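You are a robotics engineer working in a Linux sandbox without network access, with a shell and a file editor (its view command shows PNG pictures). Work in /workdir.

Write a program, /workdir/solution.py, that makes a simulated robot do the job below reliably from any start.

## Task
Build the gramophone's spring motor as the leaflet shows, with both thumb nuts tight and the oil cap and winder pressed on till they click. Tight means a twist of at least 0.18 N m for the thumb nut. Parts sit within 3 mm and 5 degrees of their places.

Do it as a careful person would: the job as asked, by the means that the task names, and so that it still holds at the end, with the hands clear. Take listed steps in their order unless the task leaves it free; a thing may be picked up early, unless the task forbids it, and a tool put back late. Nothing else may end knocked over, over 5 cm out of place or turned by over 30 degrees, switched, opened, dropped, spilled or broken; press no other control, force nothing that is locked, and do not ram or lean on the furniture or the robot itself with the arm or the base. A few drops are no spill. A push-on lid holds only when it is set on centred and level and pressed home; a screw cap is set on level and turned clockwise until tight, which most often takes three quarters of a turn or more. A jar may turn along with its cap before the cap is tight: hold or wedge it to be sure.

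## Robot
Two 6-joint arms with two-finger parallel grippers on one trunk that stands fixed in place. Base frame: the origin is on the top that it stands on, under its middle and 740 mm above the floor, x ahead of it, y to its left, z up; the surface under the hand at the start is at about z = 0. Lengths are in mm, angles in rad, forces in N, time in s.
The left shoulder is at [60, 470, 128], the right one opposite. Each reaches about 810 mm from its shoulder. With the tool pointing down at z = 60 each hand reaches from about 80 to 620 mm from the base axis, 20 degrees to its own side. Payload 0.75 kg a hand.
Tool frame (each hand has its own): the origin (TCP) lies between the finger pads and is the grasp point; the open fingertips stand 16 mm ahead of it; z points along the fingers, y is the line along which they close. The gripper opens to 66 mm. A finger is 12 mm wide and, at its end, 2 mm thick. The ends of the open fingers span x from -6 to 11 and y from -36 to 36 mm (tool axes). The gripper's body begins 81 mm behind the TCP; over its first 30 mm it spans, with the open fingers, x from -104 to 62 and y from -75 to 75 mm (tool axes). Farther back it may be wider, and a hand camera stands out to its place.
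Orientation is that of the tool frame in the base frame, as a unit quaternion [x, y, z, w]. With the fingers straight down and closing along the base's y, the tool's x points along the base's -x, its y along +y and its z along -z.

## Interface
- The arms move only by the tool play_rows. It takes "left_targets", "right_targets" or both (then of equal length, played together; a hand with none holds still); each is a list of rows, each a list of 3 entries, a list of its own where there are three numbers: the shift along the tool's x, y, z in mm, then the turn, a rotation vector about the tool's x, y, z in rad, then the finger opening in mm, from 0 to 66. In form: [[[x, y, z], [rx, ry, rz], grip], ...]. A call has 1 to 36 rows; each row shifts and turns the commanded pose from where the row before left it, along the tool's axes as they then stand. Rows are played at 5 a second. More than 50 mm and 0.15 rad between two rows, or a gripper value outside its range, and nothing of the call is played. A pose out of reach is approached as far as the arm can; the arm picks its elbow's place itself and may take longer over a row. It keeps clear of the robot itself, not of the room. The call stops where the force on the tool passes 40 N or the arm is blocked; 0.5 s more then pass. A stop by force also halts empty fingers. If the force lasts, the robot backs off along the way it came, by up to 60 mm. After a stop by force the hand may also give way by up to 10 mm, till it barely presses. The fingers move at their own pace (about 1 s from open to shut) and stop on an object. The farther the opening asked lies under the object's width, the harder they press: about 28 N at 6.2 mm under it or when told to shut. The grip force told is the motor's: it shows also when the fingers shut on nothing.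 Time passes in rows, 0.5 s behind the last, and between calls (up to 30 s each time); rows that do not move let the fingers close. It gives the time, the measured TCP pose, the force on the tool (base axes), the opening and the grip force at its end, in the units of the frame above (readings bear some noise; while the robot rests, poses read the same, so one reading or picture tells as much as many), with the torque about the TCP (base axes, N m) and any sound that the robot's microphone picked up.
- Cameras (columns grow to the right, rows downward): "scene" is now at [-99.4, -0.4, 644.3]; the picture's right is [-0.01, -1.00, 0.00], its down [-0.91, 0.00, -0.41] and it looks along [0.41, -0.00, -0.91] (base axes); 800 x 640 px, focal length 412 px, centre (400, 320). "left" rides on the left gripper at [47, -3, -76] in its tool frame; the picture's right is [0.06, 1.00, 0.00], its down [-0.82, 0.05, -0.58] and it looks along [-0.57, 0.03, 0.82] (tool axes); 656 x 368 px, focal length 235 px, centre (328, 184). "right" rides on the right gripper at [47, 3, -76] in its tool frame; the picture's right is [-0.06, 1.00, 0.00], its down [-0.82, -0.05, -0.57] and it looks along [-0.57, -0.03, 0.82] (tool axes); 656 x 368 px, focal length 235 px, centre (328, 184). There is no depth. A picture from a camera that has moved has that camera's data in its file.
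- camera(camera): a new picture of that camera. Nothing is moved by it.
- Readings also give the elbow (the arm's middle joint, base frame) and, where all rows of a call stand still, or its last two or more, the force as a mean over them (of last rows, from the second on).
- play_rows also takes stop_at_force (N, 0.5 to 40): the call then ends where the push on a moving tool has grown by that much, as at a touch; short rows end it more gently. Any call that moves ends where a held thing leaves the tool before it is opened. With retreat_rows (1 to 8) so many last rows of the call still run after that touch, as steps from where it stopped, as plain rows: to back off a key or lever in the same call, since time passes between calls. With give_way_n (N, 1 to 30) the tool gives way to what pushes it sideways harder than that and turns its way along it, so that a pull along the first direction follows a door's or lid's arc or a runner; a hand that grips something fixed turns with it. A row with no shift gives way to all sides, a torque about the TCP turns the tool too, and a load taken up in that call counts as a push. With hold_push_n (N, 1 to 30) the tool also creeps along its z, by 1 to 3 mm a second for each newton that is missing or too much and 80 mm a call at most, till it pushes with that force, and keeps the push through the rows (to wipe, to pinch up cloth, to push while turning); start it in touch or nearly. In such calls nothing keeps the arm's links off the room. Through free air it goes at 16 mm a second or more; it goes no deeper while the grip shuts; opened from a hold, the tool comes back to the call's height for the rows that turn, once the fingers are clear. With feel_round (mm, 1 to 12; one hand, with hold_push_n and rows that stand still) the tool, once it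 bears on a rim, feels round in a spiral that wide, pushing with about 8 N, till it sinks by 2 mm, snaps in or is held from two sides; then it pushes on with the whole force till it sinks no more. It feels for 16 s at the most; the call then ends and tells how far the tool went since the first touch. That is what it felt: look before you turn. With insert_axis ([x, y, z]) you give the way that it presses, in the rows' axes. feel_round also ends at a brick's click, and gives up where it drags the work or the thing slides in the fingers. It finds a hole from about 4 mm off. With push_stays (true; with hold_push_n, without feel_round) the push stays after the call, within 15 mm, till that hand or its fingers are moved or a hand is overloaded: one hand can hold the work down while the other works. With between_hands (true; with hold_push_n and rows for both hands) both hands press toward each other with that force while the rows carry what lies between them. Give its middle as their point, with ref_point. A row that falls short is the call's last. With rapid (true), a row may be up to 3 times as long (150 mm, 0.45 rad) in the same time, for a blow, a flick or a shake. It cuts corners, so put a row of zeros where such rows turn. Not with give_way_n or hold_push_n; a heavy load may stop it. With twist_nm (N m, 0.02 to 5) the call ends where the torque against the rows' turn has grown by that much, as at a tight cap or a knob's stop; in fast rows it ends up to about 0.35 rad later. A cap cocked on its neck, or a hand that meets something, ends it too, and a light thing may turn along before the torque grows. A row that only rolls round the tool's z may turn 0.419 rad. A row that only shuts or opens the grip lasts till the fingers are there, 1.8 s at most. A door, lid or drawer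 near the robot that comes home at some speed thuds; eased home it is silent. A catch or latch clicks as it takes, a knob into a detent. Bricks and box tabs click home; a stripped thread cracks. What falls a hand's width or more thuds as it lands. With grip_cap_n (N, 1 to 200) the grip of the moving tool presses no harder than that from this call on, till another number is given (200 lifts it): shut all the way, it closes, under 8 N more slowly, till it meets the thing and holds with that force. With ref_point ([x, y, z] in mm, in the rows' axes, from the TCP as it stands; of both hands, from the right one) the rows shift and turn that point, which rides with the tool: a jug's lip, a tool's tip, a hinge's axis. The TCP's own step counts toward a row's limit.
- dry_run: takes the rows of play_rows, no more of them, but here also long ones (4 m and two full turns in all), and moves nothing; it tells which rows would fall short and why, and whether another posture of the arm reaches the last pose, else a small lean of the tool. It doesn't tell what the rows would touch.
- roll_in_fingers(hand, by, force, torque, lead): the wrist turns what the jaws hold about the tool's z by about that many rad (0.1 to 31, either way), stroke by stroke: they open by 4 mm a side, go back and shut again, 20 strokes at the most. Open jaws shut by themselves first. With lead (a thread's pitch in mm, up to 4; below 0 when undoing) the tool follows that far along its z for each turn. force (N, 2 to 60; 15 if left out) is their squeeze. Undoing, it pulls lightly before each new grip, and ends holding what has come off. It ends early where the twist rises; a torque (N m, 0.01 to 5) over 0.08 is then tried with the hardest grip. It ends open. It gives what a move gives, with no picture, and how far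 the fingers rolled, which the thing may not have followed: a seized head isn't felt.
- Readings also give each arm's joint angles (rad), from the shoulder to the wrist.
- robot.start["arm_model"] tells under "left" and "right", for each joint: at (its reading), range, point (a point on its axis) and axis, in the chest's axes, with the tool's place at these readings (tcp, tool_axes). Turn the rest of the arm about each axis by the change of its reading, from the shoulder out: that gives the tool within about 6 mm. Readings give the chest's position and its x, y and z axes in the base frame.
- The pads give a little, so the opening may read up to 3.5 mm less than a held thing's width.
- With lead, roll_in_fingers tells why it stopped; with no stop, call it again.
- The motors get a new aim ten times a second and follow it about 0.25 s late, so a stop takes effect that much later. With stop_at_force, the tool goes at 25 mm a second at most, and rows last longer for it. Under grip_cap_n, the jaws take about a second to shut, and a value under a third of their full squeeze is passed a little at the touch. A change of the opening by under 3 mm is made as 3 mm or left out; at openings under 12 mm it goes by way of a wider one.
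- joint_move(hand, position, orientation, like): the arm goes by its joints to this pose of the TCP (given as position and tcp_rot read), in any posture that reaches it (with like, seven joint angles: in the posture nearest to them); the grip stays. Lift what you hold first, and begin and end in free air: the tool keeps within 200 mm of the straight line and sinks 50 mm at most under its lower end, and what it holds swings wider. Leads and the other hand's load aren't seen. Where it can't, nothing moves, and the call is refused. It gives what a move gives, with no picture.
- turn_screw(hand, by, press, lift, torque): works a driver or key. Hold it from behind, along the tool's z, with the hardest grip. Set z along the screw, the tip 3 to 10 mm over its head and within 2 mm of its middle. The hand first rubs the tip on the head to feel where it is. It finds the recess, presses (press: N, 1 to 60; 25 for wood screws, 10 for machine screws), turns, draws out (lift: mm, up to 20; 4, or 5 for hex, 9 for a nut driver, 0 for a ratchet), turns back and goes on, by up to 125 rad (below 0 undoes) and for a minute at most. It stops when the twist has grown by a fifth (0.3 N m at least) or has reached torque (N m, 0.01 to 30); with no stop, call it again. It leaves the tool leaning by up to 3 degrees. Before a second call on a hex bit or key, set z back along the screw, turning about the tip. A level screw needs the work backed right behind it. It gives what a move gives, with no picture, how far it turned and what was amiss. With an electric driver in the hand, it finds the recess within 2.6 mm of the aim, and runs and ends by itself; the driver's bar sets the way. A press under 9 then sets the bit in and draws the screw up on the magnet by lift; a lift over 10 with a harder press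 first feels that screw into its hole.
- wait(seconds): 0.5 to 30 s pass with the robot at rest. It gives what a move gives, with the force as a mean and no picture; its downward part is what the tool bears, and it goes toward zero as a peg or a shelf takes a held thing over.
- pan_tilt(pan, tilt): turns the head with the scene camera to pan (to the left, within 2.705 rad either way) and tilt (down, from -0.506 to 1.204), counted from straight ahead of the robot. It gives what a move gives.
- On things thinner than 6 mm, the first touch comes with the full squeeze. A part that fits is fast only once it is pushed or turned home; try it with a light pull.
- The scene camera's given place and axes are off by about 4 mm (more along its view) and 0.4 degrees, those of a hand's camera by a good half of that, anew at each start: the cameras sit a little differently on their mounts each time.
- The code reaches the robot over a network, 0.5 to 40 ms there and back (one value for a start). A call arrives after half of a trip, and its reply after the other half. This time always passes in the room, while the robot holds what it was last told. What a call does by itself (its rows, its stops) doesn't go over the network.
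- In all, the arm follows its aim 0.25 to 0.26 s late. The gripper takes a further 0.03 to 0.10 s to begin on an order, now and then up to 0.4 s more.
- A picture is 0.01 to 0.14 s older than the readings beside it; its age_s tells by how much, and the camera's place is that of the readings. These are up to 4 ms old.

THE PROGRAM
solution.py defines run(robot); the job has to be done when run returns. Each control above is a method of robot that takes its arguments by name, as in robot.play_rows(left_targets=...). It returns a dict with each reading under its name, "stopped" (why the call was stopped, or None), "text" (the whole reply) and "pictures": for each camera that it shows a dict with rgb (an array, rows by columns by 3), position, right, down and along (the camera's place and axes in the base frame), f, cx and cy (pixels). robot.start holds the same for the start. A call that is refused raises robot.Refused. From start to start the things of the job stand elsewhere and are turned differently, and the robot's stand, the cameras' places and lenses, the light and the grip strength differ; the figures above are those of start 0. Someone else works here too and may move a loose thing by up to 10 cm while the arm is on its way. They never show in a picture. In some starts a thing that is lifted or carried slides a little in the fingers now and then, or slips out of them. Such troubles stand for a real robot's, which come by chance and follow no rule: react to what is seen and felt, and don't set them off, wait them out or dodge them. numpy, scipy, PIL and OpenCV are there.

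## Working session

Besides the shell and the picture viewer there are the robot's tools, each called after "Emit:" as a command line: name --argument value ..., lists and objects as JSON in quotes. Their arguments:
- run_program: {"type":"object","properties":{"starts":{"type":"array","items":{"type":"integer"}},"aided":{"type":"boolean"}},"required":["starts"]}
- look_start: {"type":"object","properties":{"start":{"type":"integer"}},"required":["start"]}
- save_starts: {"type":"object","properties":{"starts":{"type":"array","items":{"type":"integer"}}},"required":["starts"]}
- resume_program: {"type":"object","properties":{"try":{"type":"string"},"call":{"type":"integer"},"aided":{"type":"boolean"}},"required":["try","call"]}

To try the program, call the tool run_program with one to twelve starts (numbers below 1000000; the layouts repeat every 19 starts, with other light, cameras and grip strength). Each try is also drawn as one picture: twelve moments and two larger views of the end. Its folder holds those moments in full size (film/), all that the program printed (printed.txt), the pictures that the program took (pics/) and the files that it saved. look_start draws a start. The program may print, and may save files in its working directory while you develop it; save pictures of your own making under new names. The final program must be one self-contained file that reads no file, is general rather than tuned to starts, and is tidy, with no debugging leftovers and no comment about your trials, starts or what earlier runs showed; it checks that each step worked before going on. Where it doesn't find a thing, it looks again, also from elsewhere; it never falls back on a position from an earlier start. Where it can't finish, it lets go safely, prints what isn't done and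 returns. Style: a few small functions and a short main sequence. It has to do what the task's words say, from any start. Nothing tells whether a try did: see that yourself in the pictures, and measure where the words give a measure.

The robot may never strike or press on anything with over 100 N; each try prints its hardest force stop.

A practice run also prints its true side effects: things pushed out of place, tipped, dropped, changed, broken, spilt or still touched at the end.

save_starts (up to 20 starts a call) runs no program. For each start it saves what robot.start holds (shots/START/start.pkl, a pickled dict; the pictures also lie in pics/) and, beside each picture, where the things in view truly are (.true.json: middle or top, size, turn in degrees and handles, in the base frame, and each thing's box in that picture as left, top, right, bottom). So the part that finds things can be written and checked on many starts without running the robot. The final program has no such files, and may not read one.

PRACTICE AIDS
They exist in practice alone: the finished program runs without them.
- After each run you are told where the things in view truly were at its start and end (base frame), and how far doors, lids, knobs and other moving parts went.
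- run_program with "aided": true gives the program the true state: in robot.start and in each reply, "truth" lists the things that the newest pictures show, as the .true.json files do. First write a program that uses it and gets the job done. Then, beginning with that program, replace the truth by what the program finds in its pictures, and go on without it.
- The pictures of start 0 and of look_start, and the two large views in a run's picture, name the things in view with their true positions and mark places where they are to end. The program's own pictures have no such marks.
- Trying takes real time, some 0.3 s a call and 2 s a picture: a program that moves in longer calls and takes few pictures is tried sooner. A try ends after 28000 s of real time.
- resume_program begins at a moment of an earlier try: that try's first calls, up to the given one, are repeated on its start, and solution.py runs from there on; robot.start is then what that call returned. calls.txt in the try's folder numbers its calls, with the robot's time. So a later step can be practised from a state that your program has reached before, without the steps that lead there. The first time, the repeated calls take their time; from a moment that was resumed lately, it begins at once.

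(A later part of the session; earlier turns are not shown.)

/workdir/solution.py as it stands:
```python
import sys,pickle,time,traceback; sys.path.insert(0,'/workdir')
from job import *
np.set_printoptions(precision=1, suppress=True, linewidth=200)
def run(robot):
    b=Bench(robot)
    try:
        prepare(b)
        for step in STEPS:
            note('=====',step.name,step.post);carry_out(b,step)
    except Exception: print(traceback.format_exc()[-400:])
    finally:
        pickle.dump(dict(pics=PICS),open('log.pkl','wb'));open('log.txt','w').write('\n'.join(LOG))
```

```bash
cd /workdir && ls && wc -l core.py parts.py calib.py room.py job.py solution.py
```

```text
__pycache__
a1.py
a10.py
a11.py
a12.py
a13.py
a14.py
a15.py
a16.py
a17.py
a18.py
a19.py
a2.py
a20.py
a21.py
a22.py
a23.py
a24.py
a25.py
a26.py
a27.py
a28.py
a3.py
a4.py
a5.py
a6.py
a7.py
a8.py
a9.py
calib.py
core.py
data.py
dev.py
exp10.py
job.py
kin.py
mont.py
parts.py
pics
pv.py
room.py
runs
shots
show.py
solution.py
start0
vis.py
w
  447 core.py
  235 parts.py
   61 calib.py
  162 room.py
  504 job.py
   12 solution.py
 1421 total
```

```bash
cd /workdir && cat core.py
```

```text
from collections import namedtuple

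import cv2
import numpy as np
from scipy.optimize import linear_sum_assignment
from scipy.spatial.transform import Rotation

inv = np.linalg.inv
norm = np.linalg.norm
X, Y, Z = np.eye(3)
LOG, PICS = [], []  #dev
def note(*a):  #dev
    LOG.append(' '.join(str(np.round(x, 2 if np.ndim(x) == 0 else 1)) if isinstance(x, (float, np.floating, np.ndarray)) else str(x) for x in a))  #dev


class Setback(Exception):
    """A step didn't go as planned."""


# ---------------------------------------------------------------- geometry

def pose(position=(0, 0, 0), turn=(0, 0, 0)):
    """A 4x4 pose from a position and a rotation vector."""
    T = np.eye(4)
    T[:3, :3] = cv2.Rodrigues(np.array(turn, float))[0]
    T[:3, 3] = position
    return T


def turn_of(T):
    return Rotation.from_matrix(T[:3, :3]).as_rotvec()


def twist(x):
    return pose(x[:3], x[3:])


def twist_of(T):
    return np.r_[T[:3, 3], turn_of(T)]


def gap(a, b):
    """Shift and turn, in world axes, that lead from pose a to pose b."""
    return np.r_[b[:3, 3] - a[:3, 3], turn_of(b @ inv(a))]


def moved(T, shift=(0, 0, 0), turn=(0, 0, 0)):
    """T shifted, and turned about its own origin, in world axes."""
    out = pose(turn=turn) @ T
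    out[:3, 3] = T[:3, 3] + shift
    return out


def between(a, b, step, turn_step=0.13):
    """Evenly spaced poses on the straight way from a to b, b included."""
    d = gap(a, b)
    n = int(np.ceil(max(norm(d[:3]) / step, norm(d[3:]) / turn_step, 1)))
    return [moved(a, d[:3] * i / n, d[3:] * i / n) for i in range(1, n + 1)]


def apply(T, points):
    return np.asarray(points) @ T[:3, :3].T + T[:3, 3]


def unit(v):
    return v / (norm(v, axis=-1, keepdims=True) + 1e-12)


def heading(v):
    return np.arctan2(v[1], v[0])


def wrap(angle):
    return (angle + np.pi) % (2 * np.pi) - np.pi


def minimise(misses, x, rounds=4):
    """Gauss-Newton steps that give little weight to stray misses."""
    for _ in range(rounds):
        r = misses(x)
        J = np.transpose([(misses(x + 1e-3 * e) - r) / 1e-3 for e in np.eye(len(x))])
        weight = 1 / np.sqrt(1 + (r / max(2, 2 * np.median(abs(r)))) ** 2)
        x = x - np.linalg.lstsq(J * weight[:, None], r * weight, rcond=None)[0]
    return x


def yaw_of(tool):
    """The heading along which a hand's camera looks."""
    return heading(tool[:3, 1]) - np.pi / 2


def at_height(T, z):
    return moved(T, Z * (z - T[2, 3]))


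def hand_down(position, yaw):
    """Tool pose with the fingers down and the camera looking along yaw."""
    return pose(position, Z * yaw) @ pose(turn=Y * np.pi)


# ---------------------------------------------------------------- outlines
# An outline is an array with a row for each edge point: position, tangent and polarity
# (+1 or -1: which side is the brighter; 0: either).

def line(a, b, polarity, spacing=2.0, span=(0.06, 0.94)):
    a, b = np.array(a, float), np.array(b, float)
    t = np.linspace(*span, max(3, int(norm(b - a) / spacing)))[:, None]
    return np.c_[a + (b - a) * t, np.tile([*unit(b - a), polarity], (len(t), 1))]


def circle(centre, radius, polarity):
    a = np.linspace(0, 2 * np.pi, int(np.clip(radius * 4, 20, 64)), endpoint=False)
    c, s = np.cos(a), np.sin(a)
    return np.c_[centre + radius * np.c_[c, s, 0 * a], -s, c, 0 * a, polarity + 0 * a]


def corners(x0, x1, y0, y1, z):
    return np.array([[x0, y0, z], [x1, y0, z], [x1, y1, z], [x0, y1, z]], float)


def sides(polygon):
    return zip(polygon, np.roll(polygon, -1, 0))


PLATE_TOP = 18.0
LABEL = corners(-51.2, -32.8, -50.4, 50.4, PLATE_TOP + 0.4)
FINGER = np.array([[18.95, 24.96, -36.55], [8.93, 0.25, 15.75], [-0.98, -0.07, 14.92], [-31.33, 8.44, -67.47]])


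def bed_outline(eye, rounding=3.0):
    """The dark plate's silhouette, with its rounded edges, and the bright label on it."""
    edges = [line(a, b, -1) for a, b in sides(LABEL)]
    for a, b in sides(corners(rounding - 55, 55 - rounding, rounding - 115, 115 - rounding, PLATE_TOP - rounding)):
        outward = unit((a + b) * [1, 1, 0])
        wall = Z * (10 - 2 * rounding) * ((eye - a) @ outward > rounding)
        tangent = unit(np.cross(b - a, eye - a + wall))
        shift = rounding * tangent * np.sign(tangent @ outward) - wall
        edges.append(line(a + shift, b + shift, 1, 3.0, (0.03, 0.97)))
    return np.vstack(edges)


def finger_points(opening):
    return [(FINGER + Y * opening / 2) * [1, side, 1] for side in (1, -1)]


def finger_outline(opening):
    spans = (0.3, 0.93), (0.25, 0.8), (0.05, 0.85)
    return np.vstack([line(f[i], f[i + 1], side, 2.0, spans[i])
                      for side, f in zip((1, -1), finger_points(opening)) for i in range(3)])


# ---------------------------------------------------------------- pictures

class View:
    """A picture, the pose of its camera, and which of its pixels are free to be used."""

    def __init__(self, picture, camera):
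        self.rgb, self.f, self.camera = picture["rgb"], picture["f"], camera
        self.centre = np.array([picture["cx"], picture["cy"]]) - 0.5
        self.smooth = cv2.GaussianBlur(self.rgb.astype(np.float32), (0, 0), 0.7)
        self.free = np.zeros(self.rgb.shape[:2], np.uint8)
        self.free[1:-1, 1:-1] = 1
        self.maps = None

    def pixels(self, points):
        p = apply(inv(self.camera), points)
        return p[..., :2] / np.maximum(p[..., 2:], 5) * self.f + self.centre

    def hide(self, polygon, margin=2):
        polygon = np.int32(np.clip(polygon, -3000, 3000).round())
        cv2.fillPoly(self.free, [polygon], 0)
        cv2.polylines(self.free, [polygon], True, 0, 2 * margin)

    def sample(self, image, at):
        at = at.astype(np.float32)
        return cv2.remap(image, at[..., 0], at[..., 1], cv2.INTER_LINEAR)

    def traced(self, T, outline):
        """Pixels and pixel normals of an outline at pose T."""
        at = self.pixels(apply(T, outline[:, :3]))
        along = unit(self.pixels(apply(T, outline[:, :3] + 0.1 * outline[:, 3:6])) - at)
        return at, along[:, ::-1] * [-1, 1]

    def contrast(self, at, normals, polarity):
        """Strength of the edge across each normal; nan where the picture isn't free."""
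        step = self.sample(self.smooth, at + normals) - self.sample(self.smooth, at - normals)
        strength = np.where(polarity == 0, norm(step, axis=-1) / 1.5, polarity * step[..., :2].mean(-1))
        free = self.sample(self.free.astype(np.float32), at) > 0.99
        return np.where(free, strength, np.nan)

    def edges(self, T, outline, reach):
        """The best edge within reach of each outline point: pixels, normals and weights."""
        at, normals = self.traced(T, outline)
        s = np.arange(-reach - 2, reach + 2.1, 0.5)
        strength = self.contrast(at[:, None] + normals[:, None] * s[:, None], normals[:, None], outline[:, 6:])
        padded = np.nan_to_num(strength)
        peak = (padded >= np.roll(padded, 1, 1)) & (padded >= np.roll(padded, -1, 1))
        rating = peak * np.sqrt(np.maximum(padded, 0)) * np.exp(-0.5 * (s / reach) ** 2)
        best = rating[:, 4:-4].argmax(1) + 4
        rows = np.arange(len(at))
        near = strength[rows[:, None], best[:, None] + np.arange(-2, 3)]
        usable = np.isfinite(near).all(1) & (rating[rows, best] > 0)
        near = np.nan_to_num(near)
        hump = np.maximum(near - 0.6 * near[:, 2:3], 0)
        offset = s[best] + hump @ np.arange(-1, 1.1, 0.5) / (hump.sum(1) + 1e-9)
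        weight = usable * np.clip((near[:, 2] - 4) / 16, 0, 1)
        return at + normals * offset[:, None], normals, weight, np.isfinite(strength[:, len(s) // 2])


def slide(view, T, outline, reach):
    """T, shifted across the line of sight to where the outline best meets the picture's edges."""
    points = outline(apply(inv(T), view.camera[:3, 3]))
    at, normals = view.traced(T, points)
    s = np.linspace(-reach, reach, 2 * int(reach / 1.5) + 1)
    shifts = np.stack(np.meshgrid(s, s), -1).reshape(-1, 2)
    strength = view.contrast(at[:, None] + shifts, normals[:, None], points[:, 6:])
    best = shifts[np.clip(np.nan_to_num(strength, nan=8), 0, 30).sum(0).argmax()]
    depth = np.median(apply(inv(view.camera) @ T, points[:, :3])[:, 2])
    return moved(T, view.camera[:3, :2] @ best * depth / view.f)


def fit(view, prior, outline, spread, reaches=(6, 4, 3, 2, 2), start=None):
    """Fits an outline to the picture. Gives its pose, the information gained and the share of it found."""
    stiffness = np.diag(1 / np.array(spread, float) ** 2)
    T = prior if start is None else start
    for reach in reaches:
        points = outline(apply(inv(T), view.camera[:3, 3]))
        targets, normals, weight, visible = view.edges(T, points, reach)
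        for softness in (0.6, 0.4, 0.25, 0.25):
            local = inv(view.camera) @ T
            p = apply(local, points[:, :3])
            p[:, 2] = np.maximum(p[:, 2], 5)
            miss = ((p[:, :2] / p[:, 2:] * view.f + view.centre - targets) * normals).sum(1)
            g = np.c_[normals, -(normals * p[:, :2]).sum(1) / p[:, 2]] * view.f / p[:, 2:] @ local[:3, :3]
            J = np.c_[g, np.cross(points[:, :3], g)]
            w = weight / (1 + (miss / (reach * softness * 1.5)) ** 2) ** 2 / (0.5 * reach) ** 2
            information = J.T @ (J * w[:, None])
            pull = J.T @ (w * miss) + stiffness @ twist_of(inv(prior) @ T)
            T = T @ twist(-np.linalg.solve(information + stiffness, pull))
    found = (weight * (abs(miss) < 1)).sum() / max(visible.sum(), 0.2 * len(points))
    return T, information, found


# ---------------------------------------------------------------- the arms

JOINTS = [0, 1, 3, 4, 5, 6]


def reading_pose(reply, side):
    return pose(reply[side + "_position"], Rotation.from_quat(reply[side + "_tcp_rot"]).as_rotvec())


def camera_pose(picture):
    T = pose(picture["position"])
    T[:3, :3] = Rotation.from_matrix(np.c_[picture["right"], picture["down"], picture["along"]]).as_matrix()
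    return T


class Arm:
    """One arm with its hand camera. Poses are true ones: the joints' zero errors are taken out."""

    def __init__(self, robot, side):
        self.robot, self.side = robot, side
        model, chest = robot.start["arm_model"][side], np.array(robot.start["chest position"])
        self.home = np.array(model["at"])[JOINTS]
        self.points = np.array(model["point"])[JOINTS] + chest
        self.axes = unit(np.array(model["axis"])[JOINTS])
        self.limits = np.array(model["range"])[JOINTS]
        self.tool = pose(model["tcp"] + chest, Rotation.from_matrix(np.transpose(model["tool_axes"])).as_rotvec())
        self.shoulder = self.points[1]
        self.sign = np.sign(self.shoulder[1])
        self.mount = inv(reading_pose(robot.start, side)) @ camera_pose(robot.start["pictures"][side])
        self.zero = np.zeros(6)
        self.held, self.hold, self.width = None, None, None
        self.read(robot.start)
        self.aim, self.grip = self.q + self.friction(self.q)[0], 66.0

    def chain(self, q):
        """Tool pose and Jacobian at true joint angles q."""
        T, axes, points = np.eye(4), [], []
        for axis, point, angle in zip(self.axes, self.points, q - self.home):
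            axes.append(T[:3, :3] @ axis)
            points.append(apply(T, point))
            turn = pose(turn=axis * angle)
            turn[:3, 3] = point - turn[:3, :3] @ point
            T = T @ turn
        T = T @ self.tool
        return T, np.vstack([np.cross(axes, T[:3, 3] - points).T, np.transpose(axes)])

    def solve(self, goal, q=None):
        """True joint angles for a pose, near q or else in the plainest posture; None if it is out of reach."""
        if q is None:
            outward = unit((apply(goal, -200 * Z) - self.shoulder) * [1, 1, 0])
            pitch = np.arctan2(goal[:3, 2] @ outward, -goal[2, 2])
            q = np.array([-heading(outward), 0.1, 1.6, 0, 1.44 - pitch, wrap(yaw_of(goal) - heading(outward))])
        for _ in range(25):
            T, J = self.chain(q)
            miss = gap(T, goal)
            if norm(miss * [1, 1, 1, 200, 200, 200]) < 0.01:
                inside = (q > self.limits[:, 0] + 0.05) & (q < self.limits[:, 1] - 0.05)
                return q if inside.all() else None
            change = np.linalg.lstsq(J, miss, rcond=None)[0]
            q = q + change / max(1, abs(change).max() / 0.3)
        return None

    def friction(self, q):
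        """Middle and half width of the band within which a joint's aim can lie without moving it."""
        load = norm((self.chain(q)[0][:3, 3] - self.shoulder)[:2]) / 490
        return np.array([[0, -19.5 * load, -4.5, 0, 0, 0], [3, 15.5 * load, 5, 4, 4, 4]]) / 1000

    def read(self, reply):
        q = np.array(reply[self.side + "_joint angles"])[JOINTS]
        T, J = self.chain(q)
        miss = reply[self.side + "_position"] - T[:3, 3]
        self.q = q + J[:3].T @ np.linalg.solve(J[:3] @ J[:3].T + 200 ** 2 * np.eye(3), miss)
        self.opening = reply[self.side + "_opening"]
        self.force = np.array(reply[self.side + "_contact_force"])
        self.reply = reply

    @property
    def pose(self):
        return self.chain(self.q + self.zero)[0]

    def aim_for(self, q, change):
        """The aim that brings the joints to true angles q when they get there by the given change."""
        middle, half = self.friction(q)
        return q - self.zero + middle + half * np.clip(change / 0.002, -1, 1)

    def sync(self, aim=None):
        """Gives the motors an absolute aim, by default the present pose, so that rows start from a known one."""
        self.aim = self.aim_for(self.q + self.zero, 0) if aim is None else aim
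        T = self.chain(self.aim)[0]
        try:
            self.read(self.robot.joint_move(
                hand=self.side, position=T[:3, 3].tolist(), like=np.insert(self.aim, 2, 0).tolist(),
                orientation=Rotation.from_matrix(T[:3, :3]).as_quat().tolist()))
        except self.robot.Refused as refusal:
            note('sync refused', refusal)  #dev
            self.aim = self.q

    def rows(self, aims, step, turn_step):
        poses = [self.chain(self.aim)[0]]
        for aim in aims:
            poses += between(poses[-1], self.chain(aim)[0], step, turn_step)
        steps = [inv(a) @ b for a, b in zip(poses, poses[1:])]
        return [[s[:3, 3].tolist(), turn_of(s).tolist(), self.grip] for s in steps]

    def call(self, rows, **options):
        self.read(self.robot.play_rows(**{self.side + "_targets": rows}, **options))
        return self.reply["stopped"]

    def play(self, aims, **options):
        """Plays joint aims, as the motors count them. Tells whether they ran to their end."""
        rows = self.rows(aims, 48, 0.145)
        for i in range(0, len(rows), 36):
            if self.call(rows[i:i + 36], **options):
                note('stopped', self.side, self.reply["stopped"])  #dev
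                self.sync()
                return False
        self.aim = aims[-1]
        return True

    def allows(self, path):
        """Whether the arm can follow a path of true joint angles without meeting the robot itself."""
        picks = np.unique(np.linspace(0, len(path) - 1, 30).round().astype(int))
        rows = self.rows([path[i] - self.zero for i in picks], 999, 9)
        return "short" not in self.robot.dry_run(**{self.side + "_targets": rows})["text"]

    def straight(self, q, goals, step=30):
        """The joints' path from q along straight lines through the goals; None if it leaves the reach."""
        path = [q]
        for goal in goals:
            for waypoint in between(self.chain(path[-1])[0], goal, step):
                path.append(self.solve(waypoint, path[-1]))
                if path[-1] is None:
                    return None
        return path

    def sweep(self, a, b):
        """The path on which all joints turn evenly from a to b."""
        speed = np.max([abs(self.chain(q)[1] @ (b - a)) / [30, 30, 30, 0.1, 0.1, 0.1] for q in (a, b)])
        return list(np.linspace(a, b, int(speed) + 2))

    def follow(self, path, **options):
        return self.play([self.aim_for(b, b - a) for a, b in zip(path, path[1:])], **options)

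    def move(self, *goals, step=30, **options):
        path = self.straight(self.q + self.zero, goals, step)
        if path is None:
            raise Setback("a pose is out of the arm's reach")
        return self.follow(path, **options)

    def settle(self, goal, point=(0, 0, 0), lateral=0.6, vertical=1.5, tries=12):
        """Brings a point of the tool to where the goal has it; small sideways misses are left to the light joints."""
        goal, extra = goal @ pose(point), np.zeros(6)
        for n in range(tries):
            T, J = self.chain(self.q + self.zero)
            J[:3] += np.cross(J[3:].T, T[:3, :3] @ point).T
            miss = gap(T @ pose(point), goal)
            coarse = abs(miss[2]) > vertical or norm(miss[3:]) > 0.02
            if not coarse and norm(miss[:2]) < lateral:
                break
            joints = [0, 1, 2, 3, 4, 5] if coarse else [0, 3, 4]
            weights = np.array([1, 1, coarse, 60, 60, 60])
            wanted = np.zeros(6)
            wanted[joints] = np.linalg.lstsq(J[:, joints] * weights[:, None], miss * weights, rcond=None)[0]
            wanted *= abs(wanted) * (norm(J[:3], axis=0) + 50) > (0.7 if coarse else 0.3)
            extra, before = np.where(extra * wanted > 0, extra, 0), self.q
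            self.play([self.aim_for(self.q + self.zero + wanted, wanted * 99) + extra])
            extra += (abs(self.q - before) < 0.4 * abs(wanted)) * np.sign(wanted) * 0.0015
        if n == tries - 1: note('settle gave up', miss[:3])  #dev

    def sink(self, depth):
        """Lowers the tool by the shoulder alone, so that the other joints stay as they have settled."""
        lever = -self.chain(self.q + self.zero)[1][2, 1]
        aim = self.aim.copy()
        aim[1] = self.q[1] + self.friction(self.q)[:, 1].sum()
        self.play([aim + np.eye(6)[1] * d / lever for d in np.linspace(0, depth, int(depth / 4) + 2)[1:]])

    def set_grip(self, opening):
        self.grip = float(np.clip(opening, 0, 66))
        self.play([self.aim])

    def look(self):
        reply = self.robot.camera(camera=self.side)
        view = self.view(reply["pictures"][self.side])
        PICS.append(dict(tag=str(LOG[-1:])[:60], side=self.side, rgb=view.rgb, camera=view.camera, tool=self.pose, q=self.q, opening=self.opening, truth=reply.get('truth'), free=view.free))  #dev
        return view

    def view(self, picture):
        tool = self.pose
        view = View(picture, tool @ self.mount)
        view.q, view.opening = self.q, self.opening
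        for a, b, c, d in (view.pixels(apply(tool, f)) for f in finger_points(self.opening)):
            knuckle = a + (b - a) * 0.25
            edge = knuckle + (knuckle - view.centre) * [9, 0]
            view.hide(np.array([d, c, b, knuckle, edge, [edge[0], d[1] + 99]]))
        return view

    def find_fingers(self):
        """Corrects the camera's place on the hand by the fingers that it sees."""
        view = View(self.robot.camera(camera=self.side)["pictures"][self.side], self.mount)
        T, _, found = fit(view, np.eye(4), lambda eye: finger_outline(self.opening),
                          [3, 3, 3, 0.003, 0.003, 0.003], (14, 10, 6, 4, 2, 2))
        if found > 0.5:
            self.mount = inv(T) @ self.mount
        return found
```

```bash
cd /workdir && cat parts.py
```

```text
from core import *

# ---------------------------------------------------------------- the parts
# A shape is a list of convex pieces, each a material and a cloud of points.

def ring(radius, z):
    return circle([0, 0, z], radius, 0)[:, :3]


def drum(material, radius, bottom, top, top_radius=None):
    return material, np.vstack([ring(radius, bottom), ring(top_radius or radius, top)])


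def block(material, half_x, half_y, bottom, top):
    return material, np.vstack([corners(-half_x, half_x, -half_y, half_y, z) for z in (bottom, top)])


def face(material, radius, z):
    return material, ring(radius, z)


def bore(height, radius=3.4):
    return [face("hole", radius, -0.01), face("hole", radius, height + 0.02)]


def placed(piece, position, turn=(0, 0, 0)):
    return piece[0], apply(pose(position, turn), piece[1])


def ball(position, radius):
    return "steel", position + radius * np.vstack([ring(np.cos(a), np.sin(a)) for a in np.linspace(-1.3, 1.3, 7)])


POSTS = np.array([[0, 90.5, 90], [0, 45.3, 85], [0, 9, 68], [0, -23.3, 95], [0, -53.5, 79], [0, -90.5, 90]])

SHAPES = {
    "fibre wheel": [drum("mirror", 5.5, 0, 5), drum("red", 22, 5, 11), drum("mirror", 5.5, 11, 25),
                    drum("mirror", 8.6, 25, 38), face("steel", 8.4, 38.01), *bore(38, 3.1)],
    "spring barrel": [drum("dark", 23.7, 0, 19), drum("brass", 27, 19, 25), *bore(25, 3.1)],
    "ratchet": [drum("dark", 10.5, 0, 15), face("dark", 10.4, 15.01), *bore(15, 3.1)],
    "brass wheel": [drum("mirror", 6, 0, 17), drum("mirror", 8.6, 17, 27), drum("brass", 22, 27, 32),
                    drum("brass", 7.5, 32, 40.5), *bore(40.5)],
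    "governor": [drum("mirror", 6.7, 0, 13), drum("mirror", 4.8, 13, 31), drum("brass", 8.5, 31, 40.5), *bore(40.5),
                 *[ball([11.5 * np.cos(a), 11.5 * np.sin(a), 22], 4.5) for a in np.radians([90, 210, 330])]],
    "pillar": [drum("mirror", 9, 0, 42), face("steel", 8.8, 42.01), *bore(42)],
    "rubber cushion": [drum("red", 10, 0, 9), *bore(9)],
    "thumb nut": [drum("brass", 13, 0, 13), *bore(13, 3.1)],
    "turntable hub": [drum("mirror", 15, 0, 9), drum("steel", 15, 9, 11.5, 7.5), drum("mirror", 7.5, 11.5, 17, 6.5), *bore(17)],
    "oil cap": [drum("cream", 8, 0, 14), drum("white", 8, 14, 17, 5.5), face("hole", 3.1, -0.01)],
    "winder": [drum("brass", 9, 0, 19), face("hole", 3.2, -0.01),
               block("brass", 13, 2, 19, 34),
               *[placed(drum("brass", 10, -2, 2), [x, 0, 29], X * np.pi / 2) for x in (-13.5, 13.5)]],
    "motor bridge": [block("green", 105, 14, 0, 9), *[placed(face("hole", 3.7, 9.02), [y, 0, 0]) for y in POSTS[:, 1]]],
    "motor bed": [block("dark", 55, 115, 8, PLATE_TOP), ("brass", LABEL)],
}
CLOUDS = {name: np.vstack([points for _, points in shape]) for name, shape in SHAPES.items()}
HEIGHTS = {name: points[:, 2].max() for name, points in CLOUDS.items()}
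SMALL_PARTS = [name for name, points in CLOUDS.items() if np.ptp(points) < 100]
Thing = namedtuple("Thing", "name pose score")

# How each part may lie when it doesn't stand: the tilt of its axis in degrees.
TILTS = {"governor": [90], "brass wheel": [61], "winder": [108], "pillar": [90]}


# The headings to try for standing parts that aren't round.
UPRIGHT_YAWS = {"governor": (0, 0.7, 1.4), "winder": np.arange(0, 3, 0.52), "motor bed": (-0.3, 0, 0.3)}


def upright(T):
    return T[2, 2] > 0.95


def middle(name, T):
    return apply(T, Z * HEIGHTS[name] / 2)


def resting(name, spot, tilt, yaw):
    """The pose of a part that rests on the table or a ledge with its middle over a spot."""
    T = pose(turn=Z * yaw) @ pose(turn=X * np.radians(tilt))
    T[:3, 3] = spot - np.r_[middle(name, T)[:2], apply(T, CLOUDS[name])[:, 2].min() if tilt else 0]
    return T


# ---------------------------------------------------------------- finding parts

# How telling each material is, and the ranges of its log brightness, redness and blueness against the table top.
MATERIALS = {
    "table": (0, [[-0.5, -0.05, -0.1], [0.2, 0.05, 0.06]]),
    "wood": (0, [[-0.9, 0.09, -0.45], [0.12, 0.32, -0.08]]),
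    "plate": (0, [[-9, -0.6, -0.35], [-0.5, 0.3, 9]]),
    "brass": (1, [[-2.2, -0.02, -9], [0.6, 0.28, -0.38]], [[0.05, -0.02, -9], [0.9, 0.14, -0.12]]),
    "red": (1, [[-9, 0.35, -9], [0, 9, 9]]),
    "green": (1, [[-9, -9, -9], [0, -0.25, 9]]),
    "dark": (1, [[-9, -0.4, -0.2], [-0.9, 0.2, 9]]),
    "hole": (0.7, [[-9, -9, -9], [-1.1, 9, 9]]),
    "steel": (1, [[-1.7, -0.3, 0.08], [9, 0.15, 9]]),
    "mirror": (0.5, [[-1.8, -0.2, -0.5], [-0.33, 0.5, 9]], [[-1.8, -0.2, 0.1], [9, 0.1, 9]]),
    "paper": (1, [[-0.7, -0.2, 0.03], [9, 0.05, 9]]),
    "white": (1, [[0.13, -0.08, -0.02], [9, 0.04, 0.11]]),
    "cream": (0.5, [[-0.5, -0.1, 0.03], [0.4, 0.04, 0.13]]),
}


def ground(view, pixels, z=0):
    """Where the rays of pixels meet the level z."""
    rays = np.concatenate([(pixels - view.centre) / view.f, np.ones_like(pixels[..., :1])], -1) @ view.camera[:3, :3].T
    return view.camera[:3, 3] + rays * (z - view.camera[2, 3]) / np.minimum(rays[..., 2:], -1e-3)


def edge_field(layers):
    """Cosine and sine of twice the edges' angle, and the edges' strength."""
    gx, gy = (np.array([cv2.Sobel(layer, -1, *d, scale=1 / 8) for layer in layers]) for d in ((1, 0), (0, 1)))
    power = (gx ** 2 + gy ** 2).sum(0) + 1e-9
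    return (gx ** 2 - gy ** 2).sum(0) / power, (2 * gx * gy).sum(0) / power, np.sqrt(power)


def likeness(tones, material):
    insides = [np.minimum(tones - low, high - tones) for low, high in np.float32(MATERIALS[material][1:])]
    return np.max([np.clip(inside / np.float32([0.25, 0.05, 0.07]) + 0.5, 0, 1).prod(-1) for inside in insides], 0)


def pixel_grid(view):
    return np.indices(view.free.shape)[::-1].transpose(1, 2, 0).astype(float)


def tones_of(view):
    """Log brightness, redness and blueness of each pixel against the table top around it."""
    tones = np.log(view.smooth + 8) @ np.float32([[1 / 3, 1, 0], [1 / 3, -1, -1], [1 / 3, 0, 1]])
    spots = ground(view, pixel_grid(view))
    samples = tones[(view.free > 0) & (abs(spots[..., 0] - 170) < 230) & (abs(spots[..., 1]) < 600)][::13]
    if len(samples) > 100:
        table = np.median(samples[samples[:, 0] >= np.median(samples[:, 0])], 0)
        for _ in range(5):
            table = np.average(samples, 0, 1e-9 + np.exp(-0.5 * (((samples - table) / [0.2, 0.05, 0.08]) ** 2).sum(1)))
        tones = tones - np.float32(table)
    tones = tones @ np.float32([[1, 0.1, -0.27], [0, 1, 0], [0, 0, 1]])
    plain = likeness(tones, "table") * view.free
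    return tones - cv2.blur(tones * plain[..., None], (61, 61)) / (cv2.blur(plain, (61, 61))[..., None] + 0.05)


def evidence(view):
    """For each pixel: how much it looks like each material, how unlike the table, and the edge through it."""
    tones = tones_of(view)
    maps = {material: likeness(tones, material) * view.free for material in MATERIALS}
    cosine, sine, strength = edge_field(np.log(view.smooth + 8).transpose(2, 0, 1))
    weight = strength / (strength + 0.08) * view.free
    unshadowed = tones - np.clip(tones, np.float32([-0.7, 0, -0.04]), np.float32([0.1, 0.03, 0]))
    odd = np.minimum(norm(unshadowed / np.float32([0.4, 0.22, 0.13]), axis=-1), 1) * view.free
    return dict(maps, cosine=cosine * weight, sine=sine * weight, odd=odd)


def draw(view, shape, T, margin, fine=3):
    """How much of each pixel of a window every piece covers, and the window's corner."""
    pixels = [view.pixels(apply(T, points)) for _, points in shape]
    corner = np.floor(np.vstack(pixels).min(0)).astype(int) - margin
    size = np.minimum(np.ceil(np.vstack(pixels).max(0)).astype(int) + margin + 1 - corner, 700)
    level = apply(inv(T), view.camera[:3, 3])[2]
    labels = np.zeros(size[::-1] * fine, np.uint8)
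    for i in np.argsort([-abs(points[:, 2].mean() - level) for _, points in shape]):
        hull = cv2.convexHull(np.int32(((pixels[i] - corner + 0.5) * fine - 0.5) * 8))
        cv2.fillConvexPoly(labels, hull, int(i) + 1, shift=3)
    return [cv2.resize(np.float32(labels == i), size, interpolation=cv2.INTER_AREA) for i in range(len(shape) + 1)], corner


def window(image, corner, size):
    return cv2.warpAffine(image, np.float32([[1, 0, -corner[0]], [0, 1, -corner[1]]]), tuple(size), flags=cv2.INTER_NEAREST)


def templates(view, name, T, scale):
    """What a part at pose T adds to each map of evidence, and the corner of the window for it."""
    band = int(np.ceil(1 + 2.5 * scale))
    layers, corner = draw(view, SHAPES[name], T, band + 1)
    cosine, sine, strength = edge_field([cv2.GaussianBlur(layer, (0, 0), 0.7) for layer in layers])
    out, total = {}, 1e-9
    for material in {m for m, _ in SHAPES[name]}:
        inside = sum(layer for layer, (m, _) in zip(layers[1:], SHAPES[name]) if m == material)
        around = cv2.dilate(inside, cv2.getStructuringElement(cv2.MORPH_ELLIPSE, (2 * band + 1,) * 2)) - inside
        weight = MATERIALS[material][0] * inside.sum() ** 0.4
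        out[material] = weight * (inside / (inside.sum() + 1e-6) - around / (around.sum() + 1e-6))
        total += weight
    out = {material: 0.5 * template / total for material, template in out.items()}
    strength *= 0.7 / strength.sum()
    return dict(out, cosine=cosine * strength, sine=sine * strength), corner


def match(view, name, T, reach):
    """Shifts a part level, by up to reach mm, to where it best explains the picture. Gives its score and pose."""
    if view.maps is None:
        view.maps = evidence(view)
    centre = middle(name, T)
    depth = apply(inv(view.camera), centre)[2]
    if depth < 40 or norm(view.pixels(centre) - view.centre) > 500:
        return 0.0, T
    expected, corner = templates(view, name, T, view.f / depth)
    r = int(np.ceil(reach * view.f / depth))
    scores = sum(cv2.matchTemplate(window(view.maps[key], corner - r, np.array(template.shape[::-1]) + 2 * r),
                                   np.float32(template), cv2.TM_CCORR) for key, template in expected.items())
    _, score, _, peak = cv2.minMaxLoc(cv2.resize(scores, None, fx=5, fy=5, interpolation=cv2.INTER_CUBIC))
    return score, moved(T, ground(view, view.pixels(centre) + (np.array(peak) - 2) / 5 - r, centre[2]) - centre)


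def turned(name, T, angle):
    centre = pose(middle(name, T))
    return centre @ pose(turn=Z * angle) @ inv(centre) @ T


def best(matches):
    return max(matches, key=lambda m: m[0])


def refine(view, name, T):
    """A finer match that also turns the part about the upright, where that makes a difference."""
    score, T = match(view, name, T, 3)
    if name in UPRIGHT_YAWS or name == "motor bridge" or not upright(T):
        for angle in 0.2 / 2 ** (np.arange(4) if name in SMALL_PARTS else np.arange(1, 7)):
            score, T = best([(score, T)] + [match(view, name, turned(name, T, a), 2) for a in (angle, -angle)])
    return score, T


def locate(view, name, pixel, reach, level=0, tilt=0, yaws=None):
    """The best score and pose that a part gets near a pixel, resting on a level with a given tilt."""
    rise = Z * middle(name, resting(name, np.zeros(3), tilt, 0))[2]
    spot = ground(view, pixel, level + rise[2]) - rise
    yaws = yaws or (np.arange(0, 6.2, 0.52) if tilt else UPRIGHT_YAWS.get(name, [0]))
    return best(match(view, name, resting(name, spot, tilt, yaw), reach) for yaw in yaws)


def silhouette(view, points):
    return cv2.convexHull(np.int32(np.clip(view.pixels(points), -3000, 3000).round()))


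def find_bed(view):
    """The score and pose of the motor bed, sought widely before the robot."""
    T = locate(view, "motor bed", view.pixels(200 * X), 200)[1]
    return refine(view, "motor bed", match(view, "motor bed", T, 15)[1])
```

```bash
cd /workdir && cat calib.py room.py solution.py
```

```text
from core import *

def sight_bed(view, bed, reach):
    """The bed as one picture shows it: its pose before the camera, how well that is known, and the share found."""
    spread = np.array([30, 30, 15, 0.08, 0.08, 0.1]) * max(reach, 6) / 40
    starts = [slide(view, moved(bed, turn=Z * yaw), bed_outline, reach) for yaw in (0, -0.06, 0.06)] if reach > 20 else [
        slide(view, bed, bed_outline, reach)] if reach else [bed]
    reaches = (12, 8, 6, 4, 3, 2, 2) if reach else (4, 3, 2, 2)
    T, information, found = max((fit(view, bed, bed_outline, spread, reaches, s) for s in starts), key=lambda f: f[2])
    noise = np.diag([0.3, 0.3, 0.3, 0.002, 0.002, 0.002]) ** 2
    weight = np.linalg.cholesky(inv(inv(information + 1e-6 * np.eye(6)) + noise)).T
    return inv(view.camera) @ T, weight * (found > 0.55), found

class Calibration:
    SPREAD = np.r_[6, 6, 0.02, np.tile([0.015, 0.015, 0.015, 0.04, 0.04, 0.05, 0.6, 0.6, 0.8, 0.004, 0.004, 0.004], 2)]

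    def __init__(self, arms, bed):
        self.arms, self.guess, self.bed = arms, bed, bed
        self.mounts = [arm.mount for arm in arms]
        self.views, self.sights, self.x = [], [], np.zeros(len(self.SPREAD))

    def unpack(self, x):
        x = x * self.SPREAD
        errors = {arm: (e[:6], mount @ twist(e[6:])) for arm, mount, e in zip(self.arms, self.mounts, x[3:].reshape(2, -1))}
        return moved(self.guess, [x[0], x[1], 0], Z * x[2]), errors

    def misses(self, x):
        bed, errors = self.unpack(x)
        return np.concatenate([x] + [
            weight @ twist_of(inv(arm.chain(view.q + errors[arm][0])[0] @ errors[arm][1] @ seen) @ bed)
            for (arm, view), (seen, weight, _) in zip(self.views, self.sights)])

    def solve(self, rounds):
        self.x = minimise(self.misses, self.x, rounds)
        self.bed, errors = self.unpack(self.x)
        for arm in self.arms:
            arm.zero, arm.mount = errors[arm]

    def add(self, arm, reach):
        view = arm.look()
        self.views.append((arm, view))
        self.sights.append(sight_bed(view, self.bed, reach))
        self.solve(2)

    def polish(self):
        for arm, view in self.views:
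            view.camera = arm.chain(view.q + arm.zero)[0] @ arm.mount
        self.sights = [sight_bed(view, self.bed, 0) for _, view in self.views]
        self.solve(3)

def calibrate(arms, bed):
    c = Calibration(arms, bed)
    for arm in arms:
        s = arm.sign
        shots = [(0, 60, 190, 0, 0), (-30, 50, 170, -0.7, 0), (0, 75, 150, -1.57, 0), (30, 60, 150, -2.4, 0), (0, 20, 130, -1.57, 0), (-20, 200, 90, -1.3, 0), (0, 170, 120, -1.57, 0.5)]
        for n, (x, y, z, yaw, pitch) in enumerate(shots):
            arm.move(hand_down(c.bed[:3, 3] + [x, s * y + max(0, -s * c.bed[1, 3]) * s * 0.6, z], s * yaw) @ pose(turn=-Y * pitch))
            c.add(arm, 40 if n < 2 else 15)
        arm.move(hand_down([300, s * 330, 190], -s * 0.8))
    c.polish(); c.polish()
    return c
from parts import *

# ---------------------------------------------------------------- the table top

CELL = 3.0
GRID = np.stack(np.meshgrid(np.arange(-150, 760, CELL), np.arange(-660, 660, CELL), [0], indexing="ij"), -1)[:, :, 0]
TABLE = (abs(GRID[..., 0] - 250) < 300) & (abs(GRID[..., 1]) < 520)
BOARD_TOP, REST_TOP = 12, 22


def cells(points):
    """The indices of the points' cells in a map of the table."""
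    at = np.clip(np.int32((points[..., :2] - GRID[0, 0, :2]) / CELL + 0.5), 0, np.array(GRID.shape[:2]) - 1)
    return at[..., 0], at[..., 1]


def disc(radius):
    return cv2.getStructuringElement(cv2.MORPH_ELLIPSE, (2 * int(radius) + 1,) * 2)


def outline_on_grid(points):
    return cv2.convexHull(np.stack(cells(points)[::-1], -1))


def footprint(points):
    return cv2.fillConvexPoly(np.zeros(GRID.shape[:2], np.uint8), outline_on_grid(points), 1) > 0


def from_above(view, image, z=0):
    return view.sample(np.float32(image), view.pixels(GRID + Z * z))


def patches(mask, least_area):
    """The patches of a map once its gaps are closed and its thin streaks gone, the largest first."""
    mask = cv2.morphologyEx(cv2.morphologyEx(np.uint8(mask), cv2.MORPH_CLOSE, disc(2)), cv2.MORPH_OPEN, disc(2))
    _, labels, stats, _ = cv2.connectedComponentsWithStats(mask)
    areas = stats[1:, cv2.CC_STAT_AREA] * CELL ** 2
    return [labels == i + 1 for i in np.argsort(-areas) if areas[i] > least_area]


def robot_feet(arms):
    pole = np.vstack([ring(33, 0), ring(33, 120), ring(30, 300) - 90 * X])
    return [drum("dark", 48, 0, 50)[1], pole] + [
        drum("dark", radius, 0, top)[1] + arm.shoulder * [1, 1, 0] for arm in arms for radius, top in ((106, 22), (70, 120))]


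def height_map(solids):
    heights = np.zeros(GRID.shape[:2], np.float32)
    for solid in sorted(solids, key=lambda points: points[:, 2].max()):
        cv2.fillConvexPoly(heights, outline_on_grid(solid), float(solid[:, 2].max()))
    return heights


def find_leaflet(view):
    """The score and pose of the leaflet's bottom edge: a long straight line with paper behind it and none before."""
    paper = view.maps["paper"] + view.maps["steel"] - view.maps["dark"]
    found = []
    for yaw in np.arange(-0.35, 0.36, 0.015):
        points = apply(pose(turn=Z * yaw), GRID[GRID[:, 0, 0] > 280])
        strips = cv2.blur(view.sample(np.clip(paper, 0, 2), view.pixels(points)), (int(420 / CELL), 1))
        rise = cv2.filter2D(strips, -1, np.r_[[-1 / 14] * 7, [1 / 14] * 7], borderType=cv2.BORDER_REPLICATE)
        _, score, _, (column, row) = cv2.minMaxLoc(rise[:90])
        found.append((score, pose(points[row, column], Z * yaw)))
    return best(found)


def fixtures(arms, leaflet):
    """Heights of the robot's own feet and of the leaflet, which leans back."""
    behind, aside, _ = np.moveaxis(apply(inv(leaflet), GRID) + 6 * X, -1, 0)
    return np.maximum(np.minimum(height_map(robot_feet(arms)), 120), np.float32(np.clip(2.1 * behind, 0, 270) * (abs(aside) < 220)))


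def ledges(view, fixed, bed):
    """The level at which a part would stand on each cell: on the table, on wood or on the bed."""
    wood, green = (from_above(view, view.maps[material], BOARD_TOP) > 0.4 for material in ("wood", "green"))
    levels = np.zeros(GRID.shape[:2], np.float32)
    plate = footprint(apply(bed, CLOUDS["motor bed"]))
    for patch in patches((wood | green) & TABLE & (fixed == 0) & ~plate, 3000):
        if (patch & wood).sum() * CELL ** 2 > 1200:
            levels[footprint(cv2.boxPoints(cv2.minAreaRect(np.float32(GRID[patch][:, :2]))))] = BOARD_TOP
    levels[plate] = PLATE_TOP
    return levels


def bed_solids(bed):
    return [apply(bed, LABEL)] + [apply(bed, drum("mirror", 3, PLATE_TOP - top, 0)[1] + [x, y, top]) for x, y, top in POSTS]


def find_bridge(view, fixed, levels):
    """The bridge, from the long green patch that it makes."""
    found = []
    for patch in patches((from_above(view, view.maps["green"], 27) > 0.4) & TABLE & (fixed == 0), 2500)[:2]:
        centre = GRID[patch].mean(0) + 27 * Z
        yaw = heading(np.linalg.svd(GRID[patch] - centre + 27 * Z, full_matrices=False)[2][0])
        level = {0: 0, BOARD_TOP: REST_TOP}.get(np.median(levels[patch]), PLATE_TOP)
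        for turn in (yaw, yaw + np.pi):
            T = locate(view, "motor bridge", view.pixels(centre), 25, level, yaws=[turn])[1]
            found.append(refine(view, "motor bridge", T))
    return [Thing("motor bridge", T, score) for score, T in sorted(found, key=lambda f: -f[0])[:1]]


def identify(view, pixel, reach, levels, names, doubt=0.1):
    """Each of the named parts as it would best explain the picture near a pixel, the best first."""
    def rated(name, score, T):
        level = apply(T, CLOUDS[name])[:, 2].min()
        oddities = [abs(levels[cells(middle(name, T))] - level) > 2, level > BOARD_TOP + 2, upright(T) == (name == "winder")]
        return Thing(name, T, score - doubt * sum(oddities))

    things = []
    for level in np.unique(levels[cells(ground(view, pixel, 15) + ring(25, 0))]):
        for name in names:
            for tilt in [0] + TILTS.get(name, []):
                things.append(rated(name, *locate(view, name, pixel, reach, level, tilt)))
    things.sort(key=lambda thing: -thing.score)
    things[:4] = [rated(thing.name, *refine(view, thing.name, thing.pose)) for thing in things[:4]]
    return sorted(things, key=lambda thing: -thing.score)


def sightings(view, fixed, levels, solids, names):
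    """Every spot that stands out from the table, and isn't one of the known solids, with what it could be."""
    spots, scale = ground(view, pixel_grid(view)), view.f / view.camera[2, 3]
    open_table = (TABLE & (cv2.dilate(fixed, disc(1)) == 0))[cells(spots)]
    open_table &= norm(spots - view.camera[:3, 3], axis=-1) < 2.2 * view.camera[2, 3]
    level = cv2.dilate(levels, disc(4))[cells(ground(view, pixel_grid(view), 10))]
    plain = (level == BOARD_TOP) * view.maps["wood"] + (level == PLATE_TOP) * view.maps["plate"]
    odd = np.float32(view.maps["odd"] * (1 - plain) * open_table)

    def rule_out(image, points):
        hull = silhouette(view, points)
        cv2.polylines(cv2.fillConvexPoly(image, hull, 0), [hull], True, 0, int(12 * scale) + 1)

    for solid in solids:
        rule_out(odd, solid)
    odd = cv2.morphologyEx(odd, cv2.MORPH_OPEN, disc(0.5 + 3.5 * scale))
    odd = (cv2.GaussianBlur(odd, (0, 0), 3 * scale) + 0.2 * cv2.GaussianBlur(odd, (0, 0), 12 * scale)) * (odd > 0.15)
    found = []
    for _ in range(80):
        _, peak, _, pixel = cv2.minMaxLoc(odd)
        if peak < 0.24:
            break
        cv2.circle(odd, pixel, int(15 * scale), 0, -1)
        found.append(identify(view, np.array(pixel, float), 18, levels, names))
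        if found[-1][0].score > 0.45:
            rule_out(odd, apply(found[-1][0].pose, CLOUDS[found[-1][0].name]))
    return sorted(found, key=lambda ranked: -ranked[0].score)


def distance(a, b):
    return norm((middle(a.name, a.pose) - middle(b.name, b.pose))[:2])


def share_out(found, names):
    """Gives each named part the spot that suits it best. Of two sightings of one spot, the earlier counts."""
    spots = []
    for ranked in found:
        if all(distance(ranked[0], kept[0]) > 6 + min(abs(CLOUDS[kept[0].name][:, 0]).max(), 16) for kept in spots):
            spots.append(ranked)
    choices = [[next(thing for thing in ranked if thing.name == name) for name in names] for ranked in spots]
    gains = [[thing.score - 0.5 * (ranked[0].score - thing.score) for thing in row] for ranked, row in zip(spots, choices)]
    gains = np.maximum(np.reshape(gains, (len(spots), len(names))) - 0.12, 0)
    given = {i: choices[i][j] for i, j in zip(*linear_sum_assignment(-gains)) if gains[i, j] > 0}
    return list(given.values()), [ranked[0] for i, ranked in enumerate(spots) if i not in given and ranked[0].score > 0.35]
import sys,pickle,time,traceback; sys.path.insert(0,'/workdir')
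from job import *
np.set_printoptions(precision=1, suppress=True, linewidth=200)
def run(robot):
    b=Bench(robot)
    try:
        prepare(b)
        for step in STEPS:
            note('=====',step.name,step.post);carry_out(b,step)
    except Exception: print(traceback.format_exc()[-400:])
    finally:
        pickle.dump(dict(pics=PICS),open('log.pkl','wb'));open('log.txt','w').write('\n'.join(LOG))
```

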